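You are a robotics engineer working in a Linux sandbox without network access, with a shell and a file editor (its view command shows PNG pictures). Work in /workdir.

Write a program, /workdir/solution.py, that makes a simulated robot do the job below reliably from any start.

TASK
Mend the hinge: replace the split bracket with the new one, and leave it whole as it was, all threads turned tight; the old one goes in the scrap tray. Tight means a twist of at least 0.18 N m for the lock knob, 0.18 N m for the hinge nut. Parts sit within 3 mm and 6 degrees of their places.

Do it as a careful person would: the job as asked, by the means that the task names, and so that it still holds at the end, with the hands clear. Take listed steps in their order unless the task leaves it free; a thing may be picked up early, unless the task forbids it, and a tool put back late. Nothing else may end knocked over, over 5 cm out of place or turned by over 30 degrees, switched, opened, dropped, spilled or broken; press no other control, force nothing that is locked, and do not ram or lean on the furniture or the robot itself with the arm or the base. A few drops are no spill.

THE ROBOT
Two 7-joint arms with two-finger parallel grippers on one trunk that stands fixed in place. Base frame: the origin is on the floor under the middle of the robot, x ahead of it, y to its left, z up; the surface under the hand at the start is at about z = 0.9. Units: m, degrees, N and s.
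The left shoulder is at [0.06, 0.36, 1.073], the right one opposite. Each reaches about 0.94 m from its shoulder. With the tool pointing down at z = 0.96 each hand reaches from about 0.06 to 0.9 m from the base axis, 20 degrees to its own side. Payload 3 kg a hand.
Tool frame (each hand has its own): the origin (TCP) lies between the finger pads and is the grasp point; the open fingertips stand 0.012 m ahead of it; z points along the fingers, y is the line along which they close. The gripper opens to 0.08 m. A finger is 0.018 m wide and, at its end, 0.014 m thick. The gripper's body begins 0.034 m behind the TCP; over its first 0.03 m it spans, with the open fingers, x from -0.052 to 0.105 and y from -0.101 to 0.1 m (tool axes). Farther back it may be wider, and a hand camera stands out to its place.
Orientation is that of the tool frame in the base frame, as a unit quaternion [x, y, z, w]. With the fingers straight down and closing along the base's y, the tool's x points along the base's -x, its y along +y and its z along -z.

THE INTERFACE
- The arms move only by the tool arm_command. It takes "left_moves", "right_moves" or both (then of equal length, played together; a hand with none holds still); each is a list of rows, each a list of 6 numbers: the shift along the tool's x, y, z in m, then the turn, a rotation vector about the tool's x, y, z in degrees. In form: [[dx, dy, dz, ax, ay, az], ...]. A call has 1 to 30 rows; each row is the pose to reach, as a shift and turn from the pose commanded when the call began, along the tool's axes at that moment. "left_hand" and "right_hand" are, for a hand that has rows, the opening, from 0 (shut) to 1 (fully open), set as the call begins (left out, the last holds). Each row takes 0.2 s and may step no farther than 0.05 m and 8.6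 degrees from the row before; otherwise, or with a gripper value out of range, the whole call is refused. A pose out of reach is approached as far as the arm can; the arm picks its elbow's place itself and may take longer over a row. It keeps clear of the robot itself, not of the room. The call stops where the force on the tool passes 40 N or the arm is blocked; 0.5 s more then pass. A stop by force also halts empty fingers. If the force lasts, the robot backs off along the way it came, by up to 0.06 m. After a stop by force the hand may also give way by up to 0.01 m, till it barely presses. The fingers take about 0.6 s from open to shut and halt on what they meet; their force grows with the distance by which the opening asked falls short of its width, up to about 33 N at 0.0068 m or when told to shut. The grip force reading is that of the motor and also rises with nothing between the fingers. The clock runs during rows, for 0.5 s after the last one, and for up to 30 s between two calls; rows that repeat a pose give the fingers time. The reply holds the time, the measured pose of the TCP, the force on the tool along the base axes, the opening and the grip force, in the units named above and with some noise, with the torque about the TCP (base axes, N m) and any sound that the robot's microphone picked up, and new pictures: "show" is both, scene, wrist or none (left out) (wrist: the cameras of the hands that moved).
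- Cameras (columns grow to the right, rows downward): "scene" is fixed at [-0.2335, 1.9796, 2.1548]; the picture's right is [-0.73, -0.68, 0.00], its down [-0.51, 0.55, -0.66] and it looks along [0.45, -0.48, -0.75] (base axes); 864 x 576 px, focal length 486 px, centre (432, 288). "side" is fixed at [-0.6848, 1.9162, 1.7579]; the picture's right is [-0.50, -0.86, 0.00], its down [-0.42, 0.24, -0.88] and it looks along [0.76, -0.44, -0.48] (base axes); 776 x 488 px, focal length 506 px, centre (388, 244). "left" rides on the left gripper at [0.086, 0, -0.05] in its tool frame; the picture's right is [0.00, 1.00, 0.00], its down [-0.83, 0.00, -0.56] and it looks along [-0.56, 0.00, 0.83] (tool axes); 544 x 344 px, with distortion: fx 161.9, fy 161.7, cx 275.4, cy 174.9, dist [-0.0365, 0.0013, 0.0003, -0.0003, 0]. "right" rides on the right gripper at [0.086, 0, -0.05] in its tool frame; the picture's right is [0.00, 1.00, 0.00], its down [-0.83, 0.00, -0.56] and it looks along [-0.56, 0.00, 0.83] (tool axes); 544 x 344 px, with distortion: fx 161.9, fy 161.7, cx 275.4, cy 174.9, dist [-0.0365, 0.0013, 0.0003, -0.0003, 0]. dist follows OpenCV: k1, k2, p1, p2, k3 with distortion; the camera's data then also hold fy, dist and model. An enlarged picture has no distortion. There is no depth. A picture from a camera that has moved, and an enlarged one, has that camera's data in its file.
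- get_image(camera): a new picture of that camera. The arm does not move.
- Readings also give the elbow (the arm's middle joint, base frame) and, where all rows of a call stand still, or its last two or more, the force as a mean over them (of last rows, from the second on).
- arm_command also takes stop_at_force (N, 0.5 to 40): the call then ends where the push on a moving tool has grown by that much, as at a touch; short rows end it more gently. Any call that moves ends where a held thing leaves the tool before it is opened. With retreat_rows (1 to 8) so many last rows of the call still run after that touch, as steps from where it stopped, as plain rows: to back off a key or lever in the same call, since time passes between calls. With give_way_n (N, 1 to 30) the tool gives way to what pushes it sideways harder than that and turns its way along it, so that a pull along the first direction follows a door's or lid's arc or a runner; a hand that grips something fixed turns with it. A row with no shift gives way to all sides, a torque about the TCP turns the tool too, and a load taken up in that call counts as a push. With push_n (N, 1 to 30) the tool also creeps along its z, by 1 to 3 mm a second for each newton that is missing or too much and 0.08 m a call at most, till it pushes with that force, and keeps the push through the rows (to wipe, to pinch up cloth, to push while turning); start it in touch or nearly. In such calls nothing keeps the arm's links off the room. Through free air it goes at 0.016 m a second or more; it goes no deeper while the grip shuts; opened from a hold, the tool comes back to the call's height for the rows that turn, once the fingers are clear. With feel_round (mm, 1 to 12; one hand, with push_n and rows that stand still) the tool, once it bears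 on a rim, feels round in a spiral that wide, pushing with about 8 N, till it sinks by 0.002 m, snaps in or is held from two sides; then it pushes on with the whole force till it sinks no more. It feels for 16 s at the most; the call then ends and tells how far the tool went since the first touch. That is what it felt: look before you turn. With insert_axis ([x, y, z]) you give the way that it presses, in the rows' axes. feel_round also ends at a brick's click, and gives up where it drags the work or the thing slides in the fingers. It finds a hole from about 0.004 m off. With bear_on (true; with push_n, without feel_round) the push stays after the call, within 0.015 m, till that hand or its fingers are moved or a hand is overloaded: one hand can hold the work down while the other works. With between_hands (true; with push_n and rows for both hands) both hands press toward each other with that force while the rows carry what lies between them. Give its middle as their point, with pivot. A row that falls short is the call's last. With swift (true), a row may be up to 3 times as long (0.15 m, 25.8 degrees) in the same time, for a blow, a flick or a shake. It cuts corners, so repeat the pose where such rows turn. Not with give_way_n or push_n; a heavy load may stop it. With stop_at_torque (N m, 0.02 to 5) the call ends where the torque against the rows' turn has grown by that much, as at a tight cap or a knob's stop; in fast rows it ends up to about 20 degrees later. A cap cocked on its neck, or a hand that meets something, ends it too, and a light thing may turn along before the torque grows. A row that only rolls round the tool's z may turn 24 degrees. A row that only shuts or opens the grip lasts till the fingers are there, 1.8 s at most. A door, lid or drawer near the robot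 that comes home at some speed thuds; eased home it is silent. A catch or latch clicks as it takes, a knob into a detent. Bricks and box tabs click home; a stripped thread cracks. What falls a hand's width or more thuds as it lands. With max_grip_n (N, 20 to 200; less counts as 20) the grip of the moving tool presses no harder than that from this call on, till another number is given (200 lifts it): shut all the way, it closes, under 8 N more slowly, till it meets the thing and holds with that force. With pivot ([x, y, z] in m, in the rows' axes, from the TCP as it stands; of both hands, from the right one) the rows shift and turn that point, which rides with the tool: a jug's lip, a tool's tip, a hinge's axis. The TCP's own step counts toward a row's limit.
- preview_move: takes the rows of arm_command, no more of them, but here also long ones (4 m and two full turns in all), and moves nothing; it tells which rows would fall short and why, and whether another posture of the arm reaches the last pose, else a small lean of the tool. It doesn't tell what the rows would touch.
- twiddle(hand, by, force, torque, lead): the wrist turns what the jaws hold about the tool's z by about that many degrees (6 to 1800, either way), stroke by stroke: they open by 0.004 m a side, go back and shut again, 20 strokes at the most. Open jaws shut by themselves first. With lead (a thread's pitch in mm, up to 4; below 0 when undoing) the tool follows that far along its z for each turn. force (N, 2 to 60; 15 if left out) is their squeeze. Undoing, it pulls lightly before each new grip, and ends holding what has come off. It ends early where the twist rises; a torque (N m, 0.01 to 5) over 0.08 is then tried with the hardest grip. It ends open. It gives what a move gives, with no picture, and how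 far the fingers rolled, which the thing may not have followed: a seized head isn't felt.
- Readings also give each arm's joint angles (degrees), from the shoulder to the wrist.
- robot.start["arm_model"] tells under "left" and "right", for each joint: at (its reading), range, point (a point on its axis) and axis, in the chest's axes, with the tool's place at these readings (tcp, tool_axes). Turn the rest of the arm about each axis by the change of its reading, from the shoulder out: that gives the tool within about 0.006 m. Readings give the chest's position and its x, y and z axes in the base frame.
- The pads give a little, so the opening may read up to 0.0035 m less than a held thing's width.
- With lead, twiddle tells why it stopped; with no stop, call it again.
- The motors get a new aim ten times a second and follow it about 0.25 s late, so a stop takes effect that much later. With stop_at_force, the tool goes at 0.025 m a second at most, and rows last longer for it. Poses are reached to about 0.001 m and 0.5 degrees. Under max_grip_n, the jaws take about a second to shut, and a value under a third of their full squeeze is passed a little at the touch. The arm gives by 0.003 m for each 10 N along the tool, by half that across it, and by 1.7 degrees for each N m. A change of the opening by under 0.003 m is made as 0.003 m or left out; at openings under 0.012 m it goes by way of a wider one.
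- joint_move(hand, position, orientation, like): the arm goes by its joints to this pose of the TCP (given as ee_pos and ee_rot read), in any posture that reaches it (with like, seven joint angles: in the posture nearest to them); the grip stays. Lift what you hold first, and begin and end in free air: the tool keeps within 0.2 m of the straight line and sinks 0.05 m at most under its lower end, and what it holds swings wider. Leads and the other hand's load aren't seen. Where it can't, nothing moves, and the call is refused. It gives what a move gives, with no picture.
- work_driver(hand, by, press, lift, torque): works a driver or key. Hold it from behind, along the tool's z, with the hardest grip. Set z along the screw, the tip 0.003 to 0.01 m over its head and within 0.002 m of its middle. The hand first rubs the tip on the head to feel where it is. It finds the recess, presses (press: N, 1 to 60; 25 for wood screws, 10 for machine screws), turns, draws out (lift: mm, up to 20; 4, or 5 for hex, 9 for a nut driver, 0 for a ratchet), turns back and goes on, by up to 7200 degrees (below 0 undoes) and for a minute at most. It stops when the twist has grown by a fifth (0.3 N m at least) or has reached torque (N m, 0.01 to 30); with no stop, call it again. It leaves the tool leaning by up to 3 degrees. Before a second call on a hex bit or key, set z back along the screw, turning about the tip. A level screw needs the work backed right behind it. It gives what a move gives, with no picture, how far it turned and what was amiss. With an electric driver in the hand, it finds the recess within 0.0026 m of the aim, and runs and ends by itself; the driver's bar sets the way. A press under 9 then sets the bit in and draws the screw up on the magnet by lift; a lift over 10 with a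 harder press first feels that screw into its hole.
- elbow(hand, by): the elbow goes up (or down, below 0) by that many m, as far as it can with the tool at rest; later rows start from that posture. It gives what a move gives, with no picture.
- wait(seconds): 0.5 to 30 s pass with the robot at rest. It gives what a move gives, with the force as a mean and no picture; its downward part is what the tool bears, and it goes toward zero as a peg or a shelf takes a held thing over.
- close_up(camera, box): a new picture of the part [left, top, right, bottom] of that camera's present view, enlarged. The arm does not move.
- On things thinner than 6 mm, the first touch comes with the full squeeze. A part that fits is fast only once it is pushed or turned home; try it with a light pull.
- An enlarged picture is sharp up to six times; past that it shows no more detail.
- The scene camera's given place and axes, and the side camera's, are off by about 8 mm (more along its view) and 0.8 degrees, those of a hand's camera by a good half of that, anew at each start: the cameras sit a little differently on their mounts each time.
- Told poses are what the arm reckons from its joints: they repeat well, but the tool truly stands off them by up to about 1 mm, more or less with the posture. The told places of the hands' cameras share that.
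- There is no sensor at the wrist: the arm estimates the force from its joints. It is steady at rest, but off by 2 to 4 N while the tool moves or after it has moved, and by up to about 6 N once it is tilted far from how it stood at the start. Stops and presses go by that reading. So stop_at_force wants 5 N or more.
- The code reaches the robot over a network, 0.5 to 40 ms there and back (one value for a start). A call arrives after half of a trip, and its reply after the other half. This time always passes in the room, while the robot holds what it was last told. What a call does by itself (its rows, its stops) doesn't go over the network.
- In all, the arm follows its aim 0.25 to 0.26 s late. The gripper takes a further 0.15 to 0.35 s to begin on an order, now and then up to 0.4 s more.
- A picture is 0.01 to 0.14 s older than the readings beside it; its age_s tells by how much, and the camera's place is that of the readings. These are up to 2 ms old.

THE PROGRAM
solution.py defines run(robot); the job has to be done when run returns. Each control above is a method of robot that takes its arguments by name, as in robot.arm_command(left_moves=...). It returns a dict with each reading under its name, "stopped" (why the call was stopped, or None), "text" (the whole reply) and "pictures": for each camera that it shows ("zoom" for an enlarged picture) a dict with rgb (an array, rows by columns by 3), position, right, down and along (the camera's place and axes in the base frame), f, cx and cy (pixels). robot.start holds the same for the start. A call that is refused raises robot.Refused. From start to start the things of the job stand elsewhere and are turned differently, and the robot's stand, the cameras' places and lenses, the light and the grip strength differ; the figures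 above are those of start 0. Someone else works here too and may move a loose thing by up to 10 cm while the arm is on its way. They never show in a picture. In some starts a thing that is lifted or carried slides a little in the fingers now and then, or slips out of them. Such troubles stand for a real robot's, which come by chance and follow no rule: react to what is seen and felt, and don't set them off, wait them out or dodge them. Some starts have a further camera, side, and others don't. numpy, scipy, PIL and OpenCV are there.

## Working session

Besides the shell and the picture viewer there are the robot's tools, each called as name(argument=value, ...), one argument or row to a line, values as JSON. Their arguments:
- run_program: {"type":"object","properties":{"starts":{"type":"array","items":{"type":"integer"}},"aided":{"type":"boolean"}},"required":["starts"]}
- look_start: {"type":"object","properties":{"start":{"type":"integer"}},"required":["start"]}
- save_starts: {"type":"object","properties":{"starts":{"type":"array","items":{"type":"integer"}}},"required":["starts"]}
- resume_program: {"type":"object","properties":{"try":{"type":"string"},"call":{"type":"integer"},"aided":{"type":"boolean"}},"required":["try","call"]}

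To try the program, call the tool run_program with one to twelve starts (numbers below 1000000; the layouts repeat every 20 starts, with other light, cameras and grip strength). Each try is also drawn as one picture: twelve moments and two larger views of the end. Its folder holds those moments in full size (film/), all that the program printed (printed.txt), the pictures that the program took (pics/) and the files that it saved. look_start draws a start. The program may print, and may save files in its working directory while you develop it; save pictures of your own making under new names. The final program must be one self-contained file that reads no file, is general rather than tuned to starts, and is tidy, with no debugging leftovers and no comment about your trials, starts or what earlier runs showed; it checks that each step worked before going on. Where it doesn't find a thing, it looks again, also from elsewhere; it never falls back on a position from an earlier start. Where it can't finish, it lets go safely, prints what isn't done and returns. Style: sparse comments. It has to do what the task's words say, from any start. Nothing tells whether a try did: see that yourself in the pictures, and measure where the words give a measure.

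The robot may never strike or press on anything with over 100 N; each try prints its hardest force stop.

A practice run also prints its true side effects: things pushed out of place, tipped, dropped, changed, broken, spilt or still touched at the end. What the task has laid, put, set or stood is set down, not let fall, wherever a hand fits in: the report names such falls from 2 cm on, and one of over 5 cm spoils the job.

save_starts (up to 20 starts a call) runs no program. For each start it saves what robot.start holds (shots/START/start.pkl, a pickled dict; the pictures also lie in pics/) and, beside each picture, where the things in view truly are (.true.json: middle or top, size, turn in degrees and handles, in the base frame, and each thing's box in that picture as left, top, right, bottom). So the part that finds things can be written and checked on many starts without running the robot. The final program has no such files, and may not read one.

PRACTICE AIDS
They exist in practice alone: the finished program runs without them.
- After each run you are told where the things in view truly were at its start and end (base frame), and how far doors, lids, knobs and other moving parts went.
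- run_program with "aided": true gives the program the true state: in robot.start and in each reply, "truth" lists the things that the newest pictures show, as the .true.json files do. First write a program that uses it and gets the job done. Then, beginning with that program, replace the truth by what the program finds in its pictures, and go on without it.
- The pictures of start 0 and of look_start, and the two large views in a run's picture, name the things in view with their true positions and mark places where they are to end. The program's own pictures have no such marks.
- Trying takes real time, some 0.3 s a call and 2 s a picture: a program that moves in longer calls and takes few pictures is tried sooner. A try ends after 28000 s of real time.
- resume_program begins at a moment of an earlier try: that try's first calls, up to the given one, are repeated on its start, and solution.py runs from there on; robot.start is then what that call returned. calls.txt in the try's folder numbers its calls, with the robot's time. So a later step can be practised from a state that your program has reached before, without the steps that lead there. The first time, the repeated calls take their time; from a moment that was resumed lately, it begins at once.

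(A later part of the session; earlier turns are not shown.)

View /workdir/v/a.png

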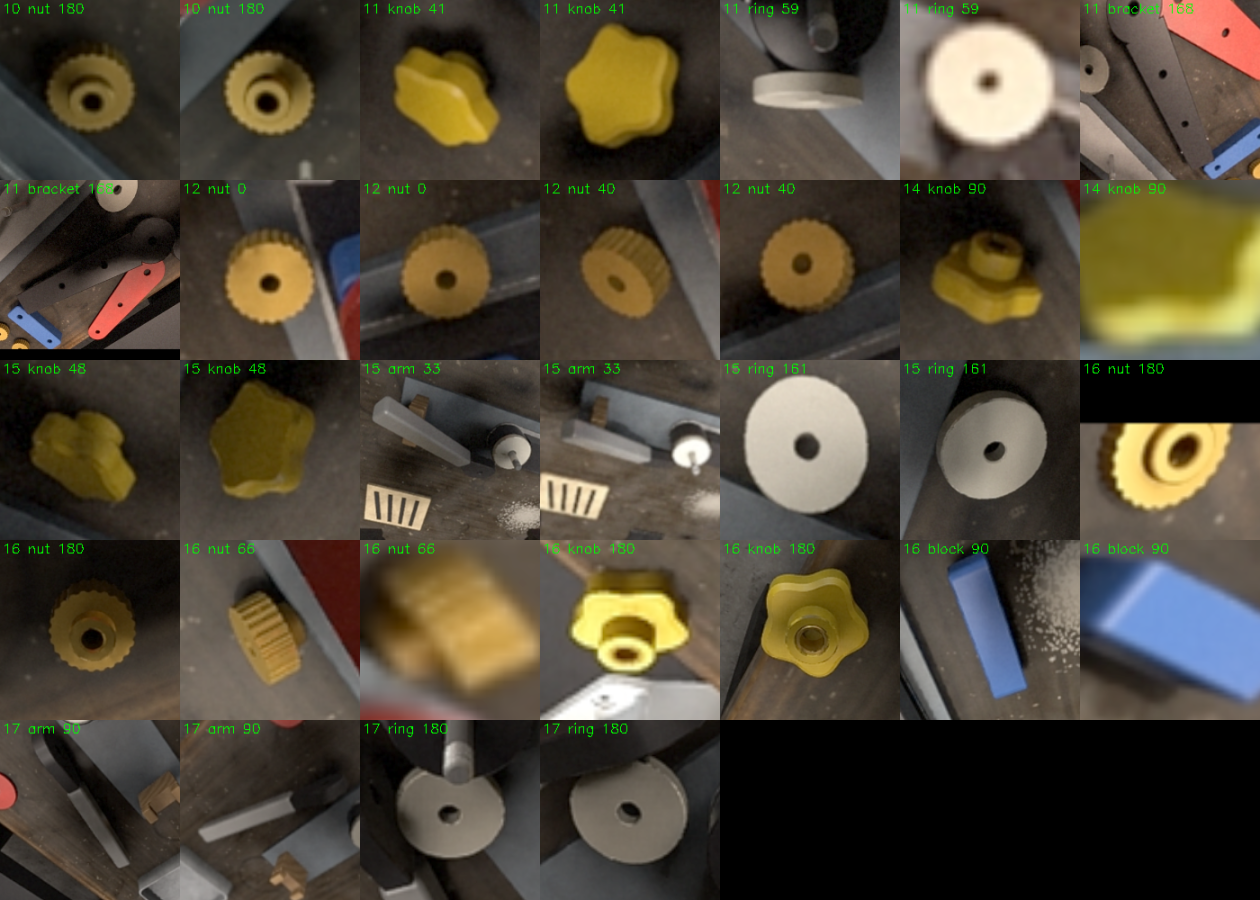

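```bash
cd /workdir && cat mk.sh && wc -l src/*.py dev.py && cat src/a_vision.py
```

```text
cat src/a_vision.py src/b_arm.py src/c_job.py > main.py
cat main.py dev.py > devsol.py
  361 src/a_vision.py
  214 src/b_arm.py
  539 src/c_job.py
   77 dev.py
 1191 total
"""Mends the hinge: strips it to its studs, scraps the split bracket and builds it up again on the new one.

A pose is [x, y, z, yaw, pitch, roll] in m and degrees, of a part's underside or of a tool that points down.
The hinge's frame stands on the bench under the knob's stud, with x toward the two nuts.
"""
from dataclasses import dataclass
from functools import reduce
from itertools import chain, islice, permutations, product

import cv2
import numpy as np
from scipy.optimize import least_squares
from scipy.spatial.transform import Rotation

BENCH = 0.9
TRAVEL = BENCH + 0.16
STUDS = 0, 0.058, 0.116
STUD_TOP = 0.086
NUT_SEAT = 0.078
THREAD = 0.006
STROKE = 252
TIGHT = 0.18
MATCH = 0.5
TILTS = 0, -20, 30, 45
DOWN = np.diag([-1.0, 1.0, -1.0])
CAMERA_PLACE = np.array([0.086, 0, -0.05])
CAMERA_AXES = np.array([[0, 1, 0], [-0.8269, 0, -0.5623], [-0.5623, 0, 0.8269]]).T


class Mishap(Exception):
    """A step went wrong and can be tried again."""


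class Unfinished(Exception):
    """The job can't go on."""


# Poses

def at(x=0.0, y=0.0, z=0.0, yaw=0.0, pitch=0.0, roll=0.0):
    return np.array([x, y, z, yaw, pitch, roll], float)


def axes(pose):
    return Rotation.from_euler('ZYX', pose[3:], degrees=True).as_matrix()


def posed(position, matrix):
    return np.r_[position, Rotation.from_matrix(matrix).as_euler('ZYX', degrees=True)]


def placed(pose, points):
    return pose[:3] + points @ axes(pose).T


def then(*poses):
    return reduce(lambda a, b: posed(placed(a, b[:3]), axes(a) @ axes(b)), poses)


def inverse(pose):
    return posed(-pose[:3] @ axes(pose), axes(pose).T)


def level(pose, z=None):
    return at(pose[0], pose[1], pose[2] if z is None else z, pose[3])


def raised(pose, z):
    return pose + at(z=z - pose[2])


def apart(a, b):
    return np.linalg.norm(a[:2] - b[:2])


def bearing(a, b):
    return np.degrees(np.arctan2(b[1] - a[1], b[0] - a[0]))


def wrap(angle):
    return (angle + 180) % 360 - 180


# Shapes, drawn in mm

def circle(r, x=0.0, first=0, last=360):
    t = np.radians(np.linspace(first, last, 73))
    return np.c_[x + r * np.cos(t), r * np.sin(t)]


def hull(*lines):
    points = cv2.convexHull(np.vstack(lines).astype('f4'))[:, 0]
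    return np.vstack([points, points[:1]])


def slab(x0, x1, half, r):
    return hull(*[circle(r) + [x, y] for x in (x0 + r, x1 - r) for y in (r - half, half - r)])


def star(r, depth):
    t = np.linspace(0, 2 * np.pi, 121)
    return (r - depth * np.cos(5 * t))[:, None] * np.c_[np.cos(t), np.sin(t)]


def edge(line, z, bevel=0.0, weight=1.0, side=1):
    """Rows of point, tangent, weight, side and bevel along the top (side 1) or foot of an anticlockwise wall."""
    line = np.array(line, float)
    run = np.r_[0, np.cumsum(np.linalg.norm(np.diff(line, axis=0), axis=1))]
    count = int(run[-1])
    steps = (np.arange(count) + 0.5) * run[-1] / count
    before, points, after = (np.c_[np.interp(steps + d, run, line[:, 0]), np.interp(steps + d, run, line[:, 1])]
                             for d in (-0.4, 0, 0.4))
    tangents = (after - before) / np.linalg.norm(after - before, axis=1, keepdims=True)
    return np.c_[points / 1000, np.full(count, z / 1000), tangents,
                 np.tile([0, weight, side, bevel / 1000], (count, 1))]


def walls(line, foot, top, bevel):
    return [edge(line, top, bevel), edge(line, foot, bevel, side=-1)]


def holes(z, bevel, *places):
    return [edge(circle(r, x)[::-1], z, bevel, weight=3) for x, r in places]


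@dataclass(eq=False)
class Shape:
    edges: list
    repeat: float  # the turn after which it looks the same, 0 if round
    grips: dict = None  # places along x to grip it, best first, and its width there
    rise: float = 0.0  # of the TCP over its underside
    push: float = 15.0
    lead: float = 0.0
    tint: callable = None

    def __post_init__(self):
        self.edges = np.vstack(self.edges)
        low, high = self.edges[:, :3].min(0), self.edges[:, :3].max(0)
        self.length, self.width = (high - low)[:2]
        self.height = high[2]
        self.middle = at((low[0] + high[0]) / 2 * (self.repeat == 360))

    def corners(self, pose, margin=0.0):
        x, y = self.length / 2 + margin, self.width / 2 + margin
        return placed(then(pose, self.middle), np.array(list(product((-x, x), (-y, y), (0, self.height)))))


BRACKET_LINE = np.vstack([circle(23.8, 0, 46, 314), [[18, -18.7], [177.2, -14], [177.2, 14], [18, 18.7]]])
BRACKET_GRIPS = {0.07: 0.0347, 0.09: 0.0335, 0.05: 0.036, 0.11: 0.0323}
HEAD_LINE = np.vstack([[[-41, -11.2]], circle(22.5, 0, -108, 108), [[-41, 11.2]]])

NUT = Shape([*walls(circle(12.8), 6, 16, 0), *holes(16, 0, (0, 3.3))], 0, {0: 0.0247}, 0.018, push=7, lead=0.001,
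            tint=lambda r, g, b: (g > 1.35 * b) & (g > 0.55 * r) & (r > g))
KNOB = Shape(walls(star(19.8, 2.3), 9.6, 23, 2), 72, {0: 0.0408}, 0.023, push=7, lead=0.00125,
             tint=lambda r, g, b: (g > 1.5 * b) & (g > 0.68 * r))
CHEEK = Shape([*walls(hull(circle(23), circle(15, 116)), 0, 8, 0.4), *holes(8, 0.4, (0, 4.2), (58, 3.2), (116, 3.2))],
              360, {0.048: 0.039, 0.075: 0.0355, 0.03: 0.0415}, 0.013,
              tint=lambda r, g, b: (r > 1.45 * g) & (g < 1.35 * b + 5))
SPACER = Shape([*walls(slab(-43, 43, 13, 5), 0, 22, 1), *holes(22, 1, (-29, 3.5), (29, 3.5))],
               180, {0: 0.0248, 0.018: 0.0248, -0.018: 0.0248}, 0.018, tint=lambda r, g, b: b > 1.35 * r)
HANDLE = Shape([*walls(HEAD_LINE, 3, 17, 0.6), *holes(17, 0.6, (0, 4.5)), edge(slab(-170, -40, 11, 3), 20, 3),
                edge([[-40, 11], [-170, 11], [-170, -11], [-40, -11]], 0, 3, side=-1)],
               360, {-0.068: 0.0218, -0.09: 0.0218, -0.053: 0.0218}, 0.014, push=8)
RING = Shape([*walls(circle(21.8), 0, 8, 0.5), *holes(8, 0.5, (0, 4.5))], 0, {0: 0.0427}, 0.013, push=8)
SPLIT_BRACKET = Shape([*walls(BRACKET_LINE, 0, 28, 0.7), *holes(28, 0.7, (0, 4.5), (58, 3.5), (116, 3.5))],
                      360, BRACKET_GRIPS, 0.0335)
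BRACKET = Shape([*walls(BRACKET_LINE, 0, 28, 0.7), *holes(28, 0.7, (0, 4.5), (58, 3.7), (116, 3.7)),
                 *[edge([[x, -14], [x, 14]], 28, weight=2) for x in (136.8, 160)]], 360, BRACKET_GRIPS, 0.0335)
TRAY = Shape([edge(slab(-123.5, 123.5, 48.5, 8), 30)], 180)


# Seeing

def sample(image, pixels):
    pixels = pixels.astype('f4')
    return cv2.remap(image, pixels[..., 0], pixels[..., 1], cv2.INTER_LINEAR)


def edge_field(image, sigma):
    """Edge strength from 0 to 1, as a vector at twice the gradient's angle."""
    smooth = cv2.GaussianBlur(image, (0, 0), sigma)
    gx, gy = cv2.Sobel(smooth, -1, 1, 0) / 8, cv2.Sobel(smooth, -1, 0, 1) / 8
    xx, yy, xy = (gx * gx).sum(2), (gy * gy).sum(2), (gx * gy).sum(2)
    grain = (1 + 0.012 * smooth.mean(2)) * 1.3 / sigma
    return np.dstack([xx - yy, 2 * xy]) / (cv2.GaussianBlur(xx + yy, (0, 0), 2 * sigma) + grain ** 2)[..., None]


class View:
    """A hand camera's picture, with the tool's pose and the error of the camera's mount."""

    def __init__(self, picture, tool, mount):
        self.picture, self.tool = picture, tool
        self.rgb = picture['rgb'].astype('f4')
        self.field = edge_field(self.rgb, 1.2)
        self.remount(mount)

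    def remount(self, mount):
        hand = axes(self.tool) @ DOWN
        self.eye = self.tool[:3] + hand @ (CAMERA_PLACE + CAMERA_AXES @ mount[:3])
        self.axes = hand @ CAMERA_AXES @ Rotation.from_rotvec(mount[3:]).as_matrix()

    def project(self, points):
        lens, ray = self.picture, (points - self.eye) @ self.axes
        depth = np.maximum(ray[..., 2], 1e-3)
        x, y = ray[..., 0] / depth, ray[..., 1] / depth
        if 'dist' in lens:
            k1, k2, p1, p2, _ = lens['dist']
            r = np.minimum(x * x + y * y, 9)
            gain = 1 + k1 * r + k2 * r * r
            x, y = x * gain + 2 * p1 * x * y + p2 * (r + 2 * x * x), y * gain + p1 * (r + 2 * y * y) + 2 * p2 * x * y
        return np.stack([lens['f'] * x + lens['cx'], lens.get('fy', lens['f']) * y + lens['cy']], -1)

    def shows(self, pixels):
        return (pixels > 1).all(-1) & (pixels < np.subtract(self.rgb.shape[1::-1], 2)).all(-1)

    def plane_field(self, points, res, tint):
        """The edge field on a plane's grid of points, weakened away from the tint."""
        pixels = self.project(points)
        scale = res * self.picture['f'] / np.linalg.norm(points.mean((0, 1)) - self.eye)
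        image = sample(cv2.GaussianBlur(self.rgb, (0, 0), 0.4 * scale) if scale > 1.3 else self.rgb, pixels)
        weight = cv2.erode(self.shows(pixels).astype('f4'), np.ones((5, 5)))
        if tint:
            tinted = tint(*np.moveaxis(cv2.blur(image, (3, 3)), 2, 0))
            weight *= 0.4 + 0.6 * cv2.dilate(tinted.astype('f4'), np.ones((7, 7)))
        return cv2.GaussianBlur(edge_field(image, 1.0) * weight[..., None], (0, 0), 0.8)

    def contours(self, shape, pose):
        """Where on their bevels the shape's edges show from here, and how much each counts."""
        points, (weight, side, bevel) = shape.edges[:, :3], shape.edges[:, 6:].T
        sight = (self.eye - pose[:3]) @ axes(pose) - points
        sight /= np.linalg.norm(sight, axis=1, keepdims=True)
        outward = np.cross(shape.edges[:, 3:6], [0, 0, 1])
        facing = (sight * outward).sum(1)
        crease = (side > 0) & (facing > 0.1)
        inset = np.where(crease, 0.5, side * facing + sight[:, 2] < 0)
        points = points - outward * (bevel * inset)[:, None] - np.outer(side * bevel * (1 - inset), [0, 0, 1])
        return points, weight * np.where(side < 0, facing > 0.1, np.where(crease & (bevel > 0), 0.25, 1))

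    def probe(self, shape, pose, offsets):
        """The picture's edge strength at these pixel offsets across each of the shape's contour points."""
        points, weight = self.contours(shape, pose)
        pixels = self.project(placed(pose, points))
        along = self.project(placed(pose, points + 1e-4 * shape.edges[:, 3:6])) - pixels
        normal = np.c_[along[:, 1], -along[:, 0]] / np.maximum(np.linalg.norm(along, axis=1, keepdims=True), 1e-9)
        field = sample(self.field, pixels[:, None] + offsets[:, None] * normal[:, None])
        nx, ny = normal[:, :1], normal[:, 1:]
        strength = field[..., 0] * (nx * nx - ny * ny) + field[..., 1] * 2 * nx * ny
        return points, pixels, normal, np.maximum(strength, 0), weight * self.shows(pixels)

    def match(self, shape, pose):
        """How well the lengthwise and the crosswise edges show."""
        *_, strength, weight = self.probe(shape, pose, np.arange(-1, 1.1, 0.5))
        share = shape.edges[:, 3:5] ** 2
        hits = np.minimum(strength.max(1), 1) * weight
        return hits @ share / np.maximum(weight @ share, 0.3 * shape.edges[:, 6] @ share)

    def tinted(self, shape, pose):
        """How much of the top face has the shape's colour."""
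        if not shape.tint:
            return 1.0
        rim = shape.edges[(shape.edges[:, 6:8] == 1).all(1)]
        pixels = self.project(placed(pose, rim[:, :3] - 0.003 * np.cross(rim[:, 3:6], [0, 0, 1])))
        colours = sample(cv2.blur(self.rgb, (3, 3)), pixels[None])[0]
        return shape.tint(*colours.T).sum() / max(self.shows(pixels).sum(), 1)


def search(views, shape, poses, reach, turn, res, keep=1):
    """Scored matches of the top face in the plane of each pose, within reach and turn of it; best first."""
    top = shape.edges[shape.edges[:, 7] > 0]
    middle = shape.middle + at(z=np.median(top[:, 2]))
    step = np.degrees(5 * res / shape.length)
    count = round(min(turn, shape.repeat / 2) / step)
    turns = np.arange(-count, count + 1) * step
    cells = [np.rint(placed(at(yaw=a), top[:, :3] - middle[:3])[:, :2] / res).astype(int) for a in turns]
    half, span = np.abs(cells).max((0, 1)) + 2, int(reach / res)
    templates = np.zeros((len(turns), 2 * half[1] + 1, 2 * half[0] + 1, 2), 'f4')
    for template, a, cell in zip(templates, turns, cells):
        tx, ty, _ = placed(at(yaw=a), top[:, 3:6]).T
        np.add.at(template, tuple((cell + half).T[::-1]),
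                  np.c_[ty * ty - tx * tx, -2 * tx * ty] * top[:, 6:7] / top[:, 6].sum())
    x, y = np.meshgrid(*[np.arange(-n - span, n + span + 1) * res for n in half])
    found = []
    for pose in poses:
        plane = then(pose, middle)
        points = placed(plane, np.dstack([x, y, 0 * x]))
        field = np.mean([view.plane_field(points, res, shape.tint) for view in views], 0)
        best, best_turn = np.full((2, 2 * span + 1, 2 * span + 1), -9, 'f4')
        for a, template in zip(turns, templates):
            scores = cv2.matchTemplate(field, template, cv2.TM_CCORR)
            best_turn[scores > best] = a
            best = np.maximum(best, scores)
        for _ in range(keep):
            i, j = divmod(int(best.argmax()), len(best))
            found.append((best[i, j], then(plane, at((j - span) * res, (i - span) * res, 0, best_turn[i, j]), -middle)))
            cv2.circle(best, (j, i), max(4, span // 8), -9, -1)
    return sorted(found, key=lambda item: -item[0])


def refine(views, shape, pose, slack):
    """Draws the shape onto the pictures' edges; slack is how far it may be off, in mm and degrees of its own axes."""
    slack = np.array(slack) * [1, 1, 1, shape.repeat > 0, 1, 1]
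    steps = np.diag([0.001, 0.001, 0.001, 1, 1, 1])[slack > 0]
    prior = np.diag(1.0 / slack[slack > 0] ** 2)
    start, shift = then(pose, shape.middle), np.zeros(len(steps))
    for width in (3, 2.5, 2, 1.5, 1.2, 1, 1, 1):
        offsets = np.arange(-2.5 * width, 2.5 * width + 0.01, 0.5)
        nearby = [then(start, shift @ steps + 0.1 * step, -shape.middle) for step in steps]
        stiffness, pull = prior.copy(), -prior @ shift
        for view in views:
            points, pixels, normal, strength, weight = view.probe(shape, pose, offsets)
            votes = strength ** 2 * np.exp(-0.5 * (offsets / width) ** 2)
            mass = votes.sum(1)
            weight = 0.2 * weight * mass / (mass + 2)
            slopes = np.array([((view.project(placed(p, points)) - pixels) * normal).sum(1) * 10 for p in nearby])
            stiffness += slopes * weight @ slopes.T
            pull += slopes @ (weight * 1.4 * (votes @ offsets) / (mass + 1e-6))
        shift += np.linalg.solve(stiffness, pull)
        pose = then(start, shift @ steps, -shape.middle)
    return np.mean([view.match(shape, pose) for view in views], 0).min(), pose


def fit_flat(view, shape, pose, reach, turn=4):
    """The shape's score and pose, where its height and lean are known."""
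    found = search([view], shape, [pose], reach, turn, 0.0005, keep=2)
    return max((refine([view], shape, p, (3, 3, 0, 3, 0, 0)) for _, p in found), key=lambda item: item[0])


def fit_free(views, shape, poses, reach, turn, res, roll=0):
    """Scored poses near the given ones, best first; a lean is believed only where it clearly fits better."""
    fits = []
    for _, pose in search(views, shape, poses, reach, turn, res)[:4]:
        upright = refine(views, shape, pose, (3, 3, 3, 3, 0, 0))
        leaning = refine(views, shape, pose, (3, 3, 3, 3, 5, roll))
        fits.append(leaning if leaning[0] > upright[0] + 0.04 else upright)
    return sorted(fits, key=lambda item: -item[0])


def sweep(view, shape, z, reach, keep=6):
    """Scored guesses at a shape that lies level at height z anywhere under the hand."""
    pose = at(*view.tool[:2], z) - shape.middle
    return search([view], shape, [pose], reach, 180, 0.001 if shape.length < 0.1 else 0.0016, keep)


def solve_mount(views, tops):
    """The camera mount's error, the hinge's pose and the misfit, from where each view puts the two nuts' tops."""
    pixels = [view.project(points) for view, points in zip(views, tops)]
    near, far = np.mean(tops, 0)
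    height = near[2]

    def misses(x):
        points = placed(at(*x[6:]), np.array([[0, 0, 0], [STUDS[2] - STUDS[1], 0, 0]]))
        rows = []
        for view, seen in zip(views, pixels):
            view.remount(x[:6])
            depth = (points - view.eye) @ view.axes[:, 2:]
            rows.append((view.project(points) - seen) * depth / view.picture['f'] / 0.0003)
        return np.r_[np.ravel(rows), x[:3] / 0.005, x[3:6] / 0.008, (x[8] - height) / 0.001]

    guess = np.r_[np.zeros(6), near, bearing(near, far)]
    x = least_squares(misses, guess, loss='soft_l1', x_scale=[0.001] * 9 + [0.05]).x
    return x[:6], then(at(*x[6:]), at(-STUDS[1], 0, BENCH - height)), np.abs(misses(x)[:-7]).max() * 0.0003
```

```bash
cd /workdir && cat src/b_arm.py
```

```text
# Keeping clear: a box is [x, y, z, yaw, half length, half width], with z its top or, if it hangs, its underside

STAND = [at(0.03, 0, 0.01, 0, 0.175, 0.036), at(0.079, 0, 0.02, 0, 0.106, 0.027), at(-0.121, 0, 0.065, 0, 0.009, 0.022),
         at(0.1945, 0, 0.046, 0, 0.0085, 0.03), at(0.228, 0, 0.044, 0, 0.025, 0.014),
         *[at(x, 0, STUD_TOP, 0, 0.004, 0.004) for x in STUDS]]
TRAY_WALLS = [box for side in (-1, 1) for box in (at(0, 0.047 * side, 0.03, 0, 0.124, 0.002),
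                                                  at(0.122 * side, 0, 0.03, 0, 0.002, 0.049))]


def hand_boxes(opening):
    """The fingers, then the camera's bracket, the palm and the bulge behind it in slices that can lean."""
    fingers = [at(0, side * (opening / 2 + half), z, 0, 0.01, half)
               for side in (-1, 1) for z, half in ((-0.012, 0.007), (0.01, 0.016))]
    body = (-0.1, -0.04, 7, 0.034, 0.03), (-0.03, 0.03, 7, 0.034, 0.101), (0.04, 0.047, 2, 0.042, 0.05)
    return fingers + [at(x, 0, z, 0, 0.005, half) for *span, z, half in body for x in np.linspace(*span)]


def part_box(shape, pose, side):
    return at(*then(pose, shape.middle)[:2], side(shape.corners(pose)[:, 2]), pose[3], shape.length / 2, shape.width / 2)


def tool_on(pose, grip):
    """The tool for a grip on a part, leaning as the grip says and not as the part does."""
    return level(then(pose, level(grip))) + at(pitch=grip[4])


def boxes_at(pose, boxes):
    boxes = np.array(boxes)
    centres = placed(pose, boxes[:, :3]) - np.outer(boxes[:, 4], [0, 0, abs(np.sin(np.radians(pose[4])))])
    return list(np.c_[centres, boxes[:, 3] + pose[3], boxes[:, 4:]])


def room(hanging, standing):
    """The least gap between hanging boxes and the standing ones that reach up to them."""
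    a, b = np.array(hanging).T[:, :, None], np.array(standing).T[:, None]
    cos, sin = np.abs(np.cos(np.radians(a[3] - b[3]))), np.abs(np.sin(np.radians(a[3] - b[3])))
    gaps = []
    for one, other in ((a, b), (b, a)):
        offset = (b[0] - a[0] + 1j * (b[1] - a[1])) * np.exp(-1j * np.radians(one[3]))
        gaps += [np.abs(offset.real) - one[4] - other[4] * cos - other[5] * sin,
                 np.abs(offset.imag) - one[5] - other[4] * sin - other[5] * cos]
    return np.where(a[2] < b[2], np.max(gaps, 0), 1).min()


# Moving

@dataclass(eq=False)
class Part:
    name: str
    shape: Shape
    seat: np.ndarray = None  # on the hinge
    spot: np.ndarray = None  # where to lay it aside, in the hinge's frame with y toward the robot
    pose: np.ndarray = None
    lost: bool = False
    opening: float = 0.05


class Arm:
    def __init__(self, robot, name, side):
        self.robot, self.name, self.side = robot, name, side
        self.shoulder = np.array([0.06, 0.36 * side])
        self.mount, self.hinge = np.zeros(6), None
        self.load = self.hold = None
        self.read(robot.start)
        self.aim = self.pose.copy()
        self.first_view = View(robot.start['pictures'][name], self.pose, self.mount)

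    def read(self, reply):
        hand = Rotation.from_quat(reply[self.name + '_ee_rot']).as_matrix()
        self.pose = self.unwound(posed(reply[self.name + '_ee_pos'], hand @ DOWN))
        self.width = reply[self.name + '_grip_width']
        self.moment = reply[self.name + '_moment'][2]

    def easy_yaw(self, pose):
        """The yaw there with the wrist in the middle of its range."""
        return bearing(self.shoulder, pose) - 45 * self.side

    def unwound(self, pose):
        return pose + at(yaw=wrap(pose[3] - self.easy_yaw(pose)) + self.easy_yaw(pose) - pose[3])

    def spare_reach(self, pose):
        wrist = then(pose, at(z=0.21))
        return 0.088 + np.sqrt(0.715 ** 2 - (wrist[2] - 1.073) ** 2) - apart(wrist, self.shoulder)

    def in_reach(self, pose):
        inward = (self.shoulder - pose[:2]) / apart(pose, self.shoulder)
        return pose + at(*inward * max(0.02 - self.spare_reach(pose), 0))

    def send(self, rows, end, opening=None, **options):
        """Plays rows that lead to the pose end; False where a touch or twist that was asked for stopped them."""
        if opening is not None:
            options[self.name + '_hand'] = min(opening / 0.08, 1.0)
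        try:
            reply = self.robot.arm_command(**{self.name + '_moves': np.array(rows, float).tolist()}, **options)
        except self.robot.Refused as refusal:
            raise Mishap(f'refused: {refusal}')
        self.read(reply)
        stopped, short = reply['stopped'] or '', 'out of reach' in reply['text']
        if "row's line" in stopped:
            way = end - self.aim
            self.aim = self.aim + way * np.clip((self.pose - self.aim)[:3] @ way[:3] / (way[:3] @ way[:3] + 1e-12), 0, 1)
        else:
            self.aim = self.pose.copy() if stopped or short else end.copy()
        if self.load and ('left the tool' in stopped or self.width < min(self.load.shape.grips.values()) - 0.012):
            self.load.pose, self.load.lost = self.load_pose(), True
            self.load = None
            raise Mishap('slipped out of the fingers')
        touched = 'stop_at_force' in options and 'limit' in stopped
        if short or (stopped and 'asked' not in stopped and not touched):
            raise Mishap(stopped or 'out of reach')
        return not stopped

    def row(self, pose):
        hand = axes(self.aim) @ DOWN
        turn = Rotation.from_matrix(hand.T @ axes(pose) @ DOWN).as_rotvec(degrees=True)
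        return np.r_[(pose - self.aim)[:3] @ hand, turn]

    def follow(self, path, **options):
        while path:
            count = sum(abs(pose[3] - self.aim[3]) < 165 for pose in path[:30])
            if not self.send([self.row(pose) for pose in path[:count]], path[count - 1], **options):
                return False
            path = path[count:]
        return True

    def go(self, pose, settle=0, step=0.045, **options):
        way = self.unwound(pose) - self.aim
        swift = not self.load and abs(way[3]) > 30
        steps = np.linalg.norm(way[:3]) / (0.02 if self.load else step), np.linalg.norm(way[3:]) / (18 if swift else 8)
        count = max(int(np.ceil(max(steps))), 1)
        path = [self.aim + way * min(i / count, 1) for i in range(1, count + settle + 1)]
        return self.follow(path, **options, **({'swift': True} if swift else {}))

    def go_exactly(self, pose, **options):
        self.go(pose, settle=2, **options)
        for _ in range(2):
            miss = self.unwound(pose) - self.pose
            if np.linalg.norm(miss[:3]) < 0.0004 and np.linalg.norm(miss[3:]) < 0.25:
                break
            self.aim = self.pose.copy()
            self.go(pose, settle=1)

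    def go_to_height(self, z, **options):
        return self.go(raised(self.aim, z), **options)

    def travel(self, pose):
        if self.aim[2] < TRAVEL - 0.002:
            self.go_to_height(TRAVEL)
        self.go(self.in_reach(pose), settle=2)

    def rest(self):
        pose = at(0.36, 0.52 * self.side, BENCH + 0.3)
        if apart(self.aim, pose) > 0.02:
            self.travel(pose + at(yaw=self.easy_yaw(pose) + 30 * self.side))

    def grip(self, opening):
        self.send([np.zeros(6)], self.aim, opening)

    def stroke(self, position, by, opening, **options):
        """Sets the fingers, then turns the wrist anticlockwise from above while it creeps to the position."""
        end = at(*position, self.aim[3] + by)
        last = np.r_[self.row(end)[:3], 0, 0, -by]
        count = max(int(np.ceil(abs(by) / 24)), 1)
        return self.send([last * i / count for i in range(count + 1)], np.r_[end[:4], self.aim[4:]], opening, **options)

    def pulls_free(self):
        start = self.pose[2]
        self.go_to_height(start + 0.0025)
        return self.pose[2] - start > 0.0013

    def twist(self, opening):
        """Turns on against a seated thread, lets go and gives the twist that it bore."""
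        moments = []
        for _ in range(5):
            self.send([[0, 0, 0, 0, 0, 6]], self.aim - at(yaw=6))
            moments.append(self.moment)
        for _ in range(3):
            self.grip(opening)
            moments.append(self.moment)
        return np.mean(moments[:5]) - np.mean(moments[5:])

    def see(self, points=None):
        """A picture of the whole view, or enlarged round the points."""
        if points is None:
            reply = self.robot.get_image(camera=self.name)
            return View(reply['pictures'][self.name], self.pose, self.mount)
        whole = View(self.first_view.picture, self.pose, self.mount)
        pixels, size = whole.project(points), np.array(whole.rgb.shape[1::-1])
        low = np.clip(pixels.min(0) - 8, 0, size - 44)
        high = np.clip(pixels.max(0) + 8, low + 44, size)
        reply = self.robot.close_up(camera=self.name, box=[int(n) for n in (*low, *high)])
        return View(reply['pictures']['zoom'], self.pose, self.mount)

    def load_pose(self):
        return then(self.pose, self.hold)

    def tool_for(self, goal):
        return self.unwound(then(goal, inverse(self.hold)))

    def check_hold(self):
        """Measures how the load sits in the fingers; False where it can't be made out."""
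        shape, pose = self.load.shape, self.load_pose()
        view = self.see(shape.corners(pose, 0.01))
        pivot = at(*inverse(self.hold)[:3])
        for leans in ((0,), (-14, -7, 7, 14)):
            poses = [then(pose, pivot, at(z=z, pitch=lean), -pivot)
                     for lean in leans for z in np.arange(-0.006, 0.005, 0.002)]
            score, found = fit_free([view], shape, poses, 0.01, 36 if shape is KNOB else 3, 0.0005)[0]
            if score > MATCH + 0.05:
                self.hold = then(inverse(self.pose), found)
                return True
        return False
```

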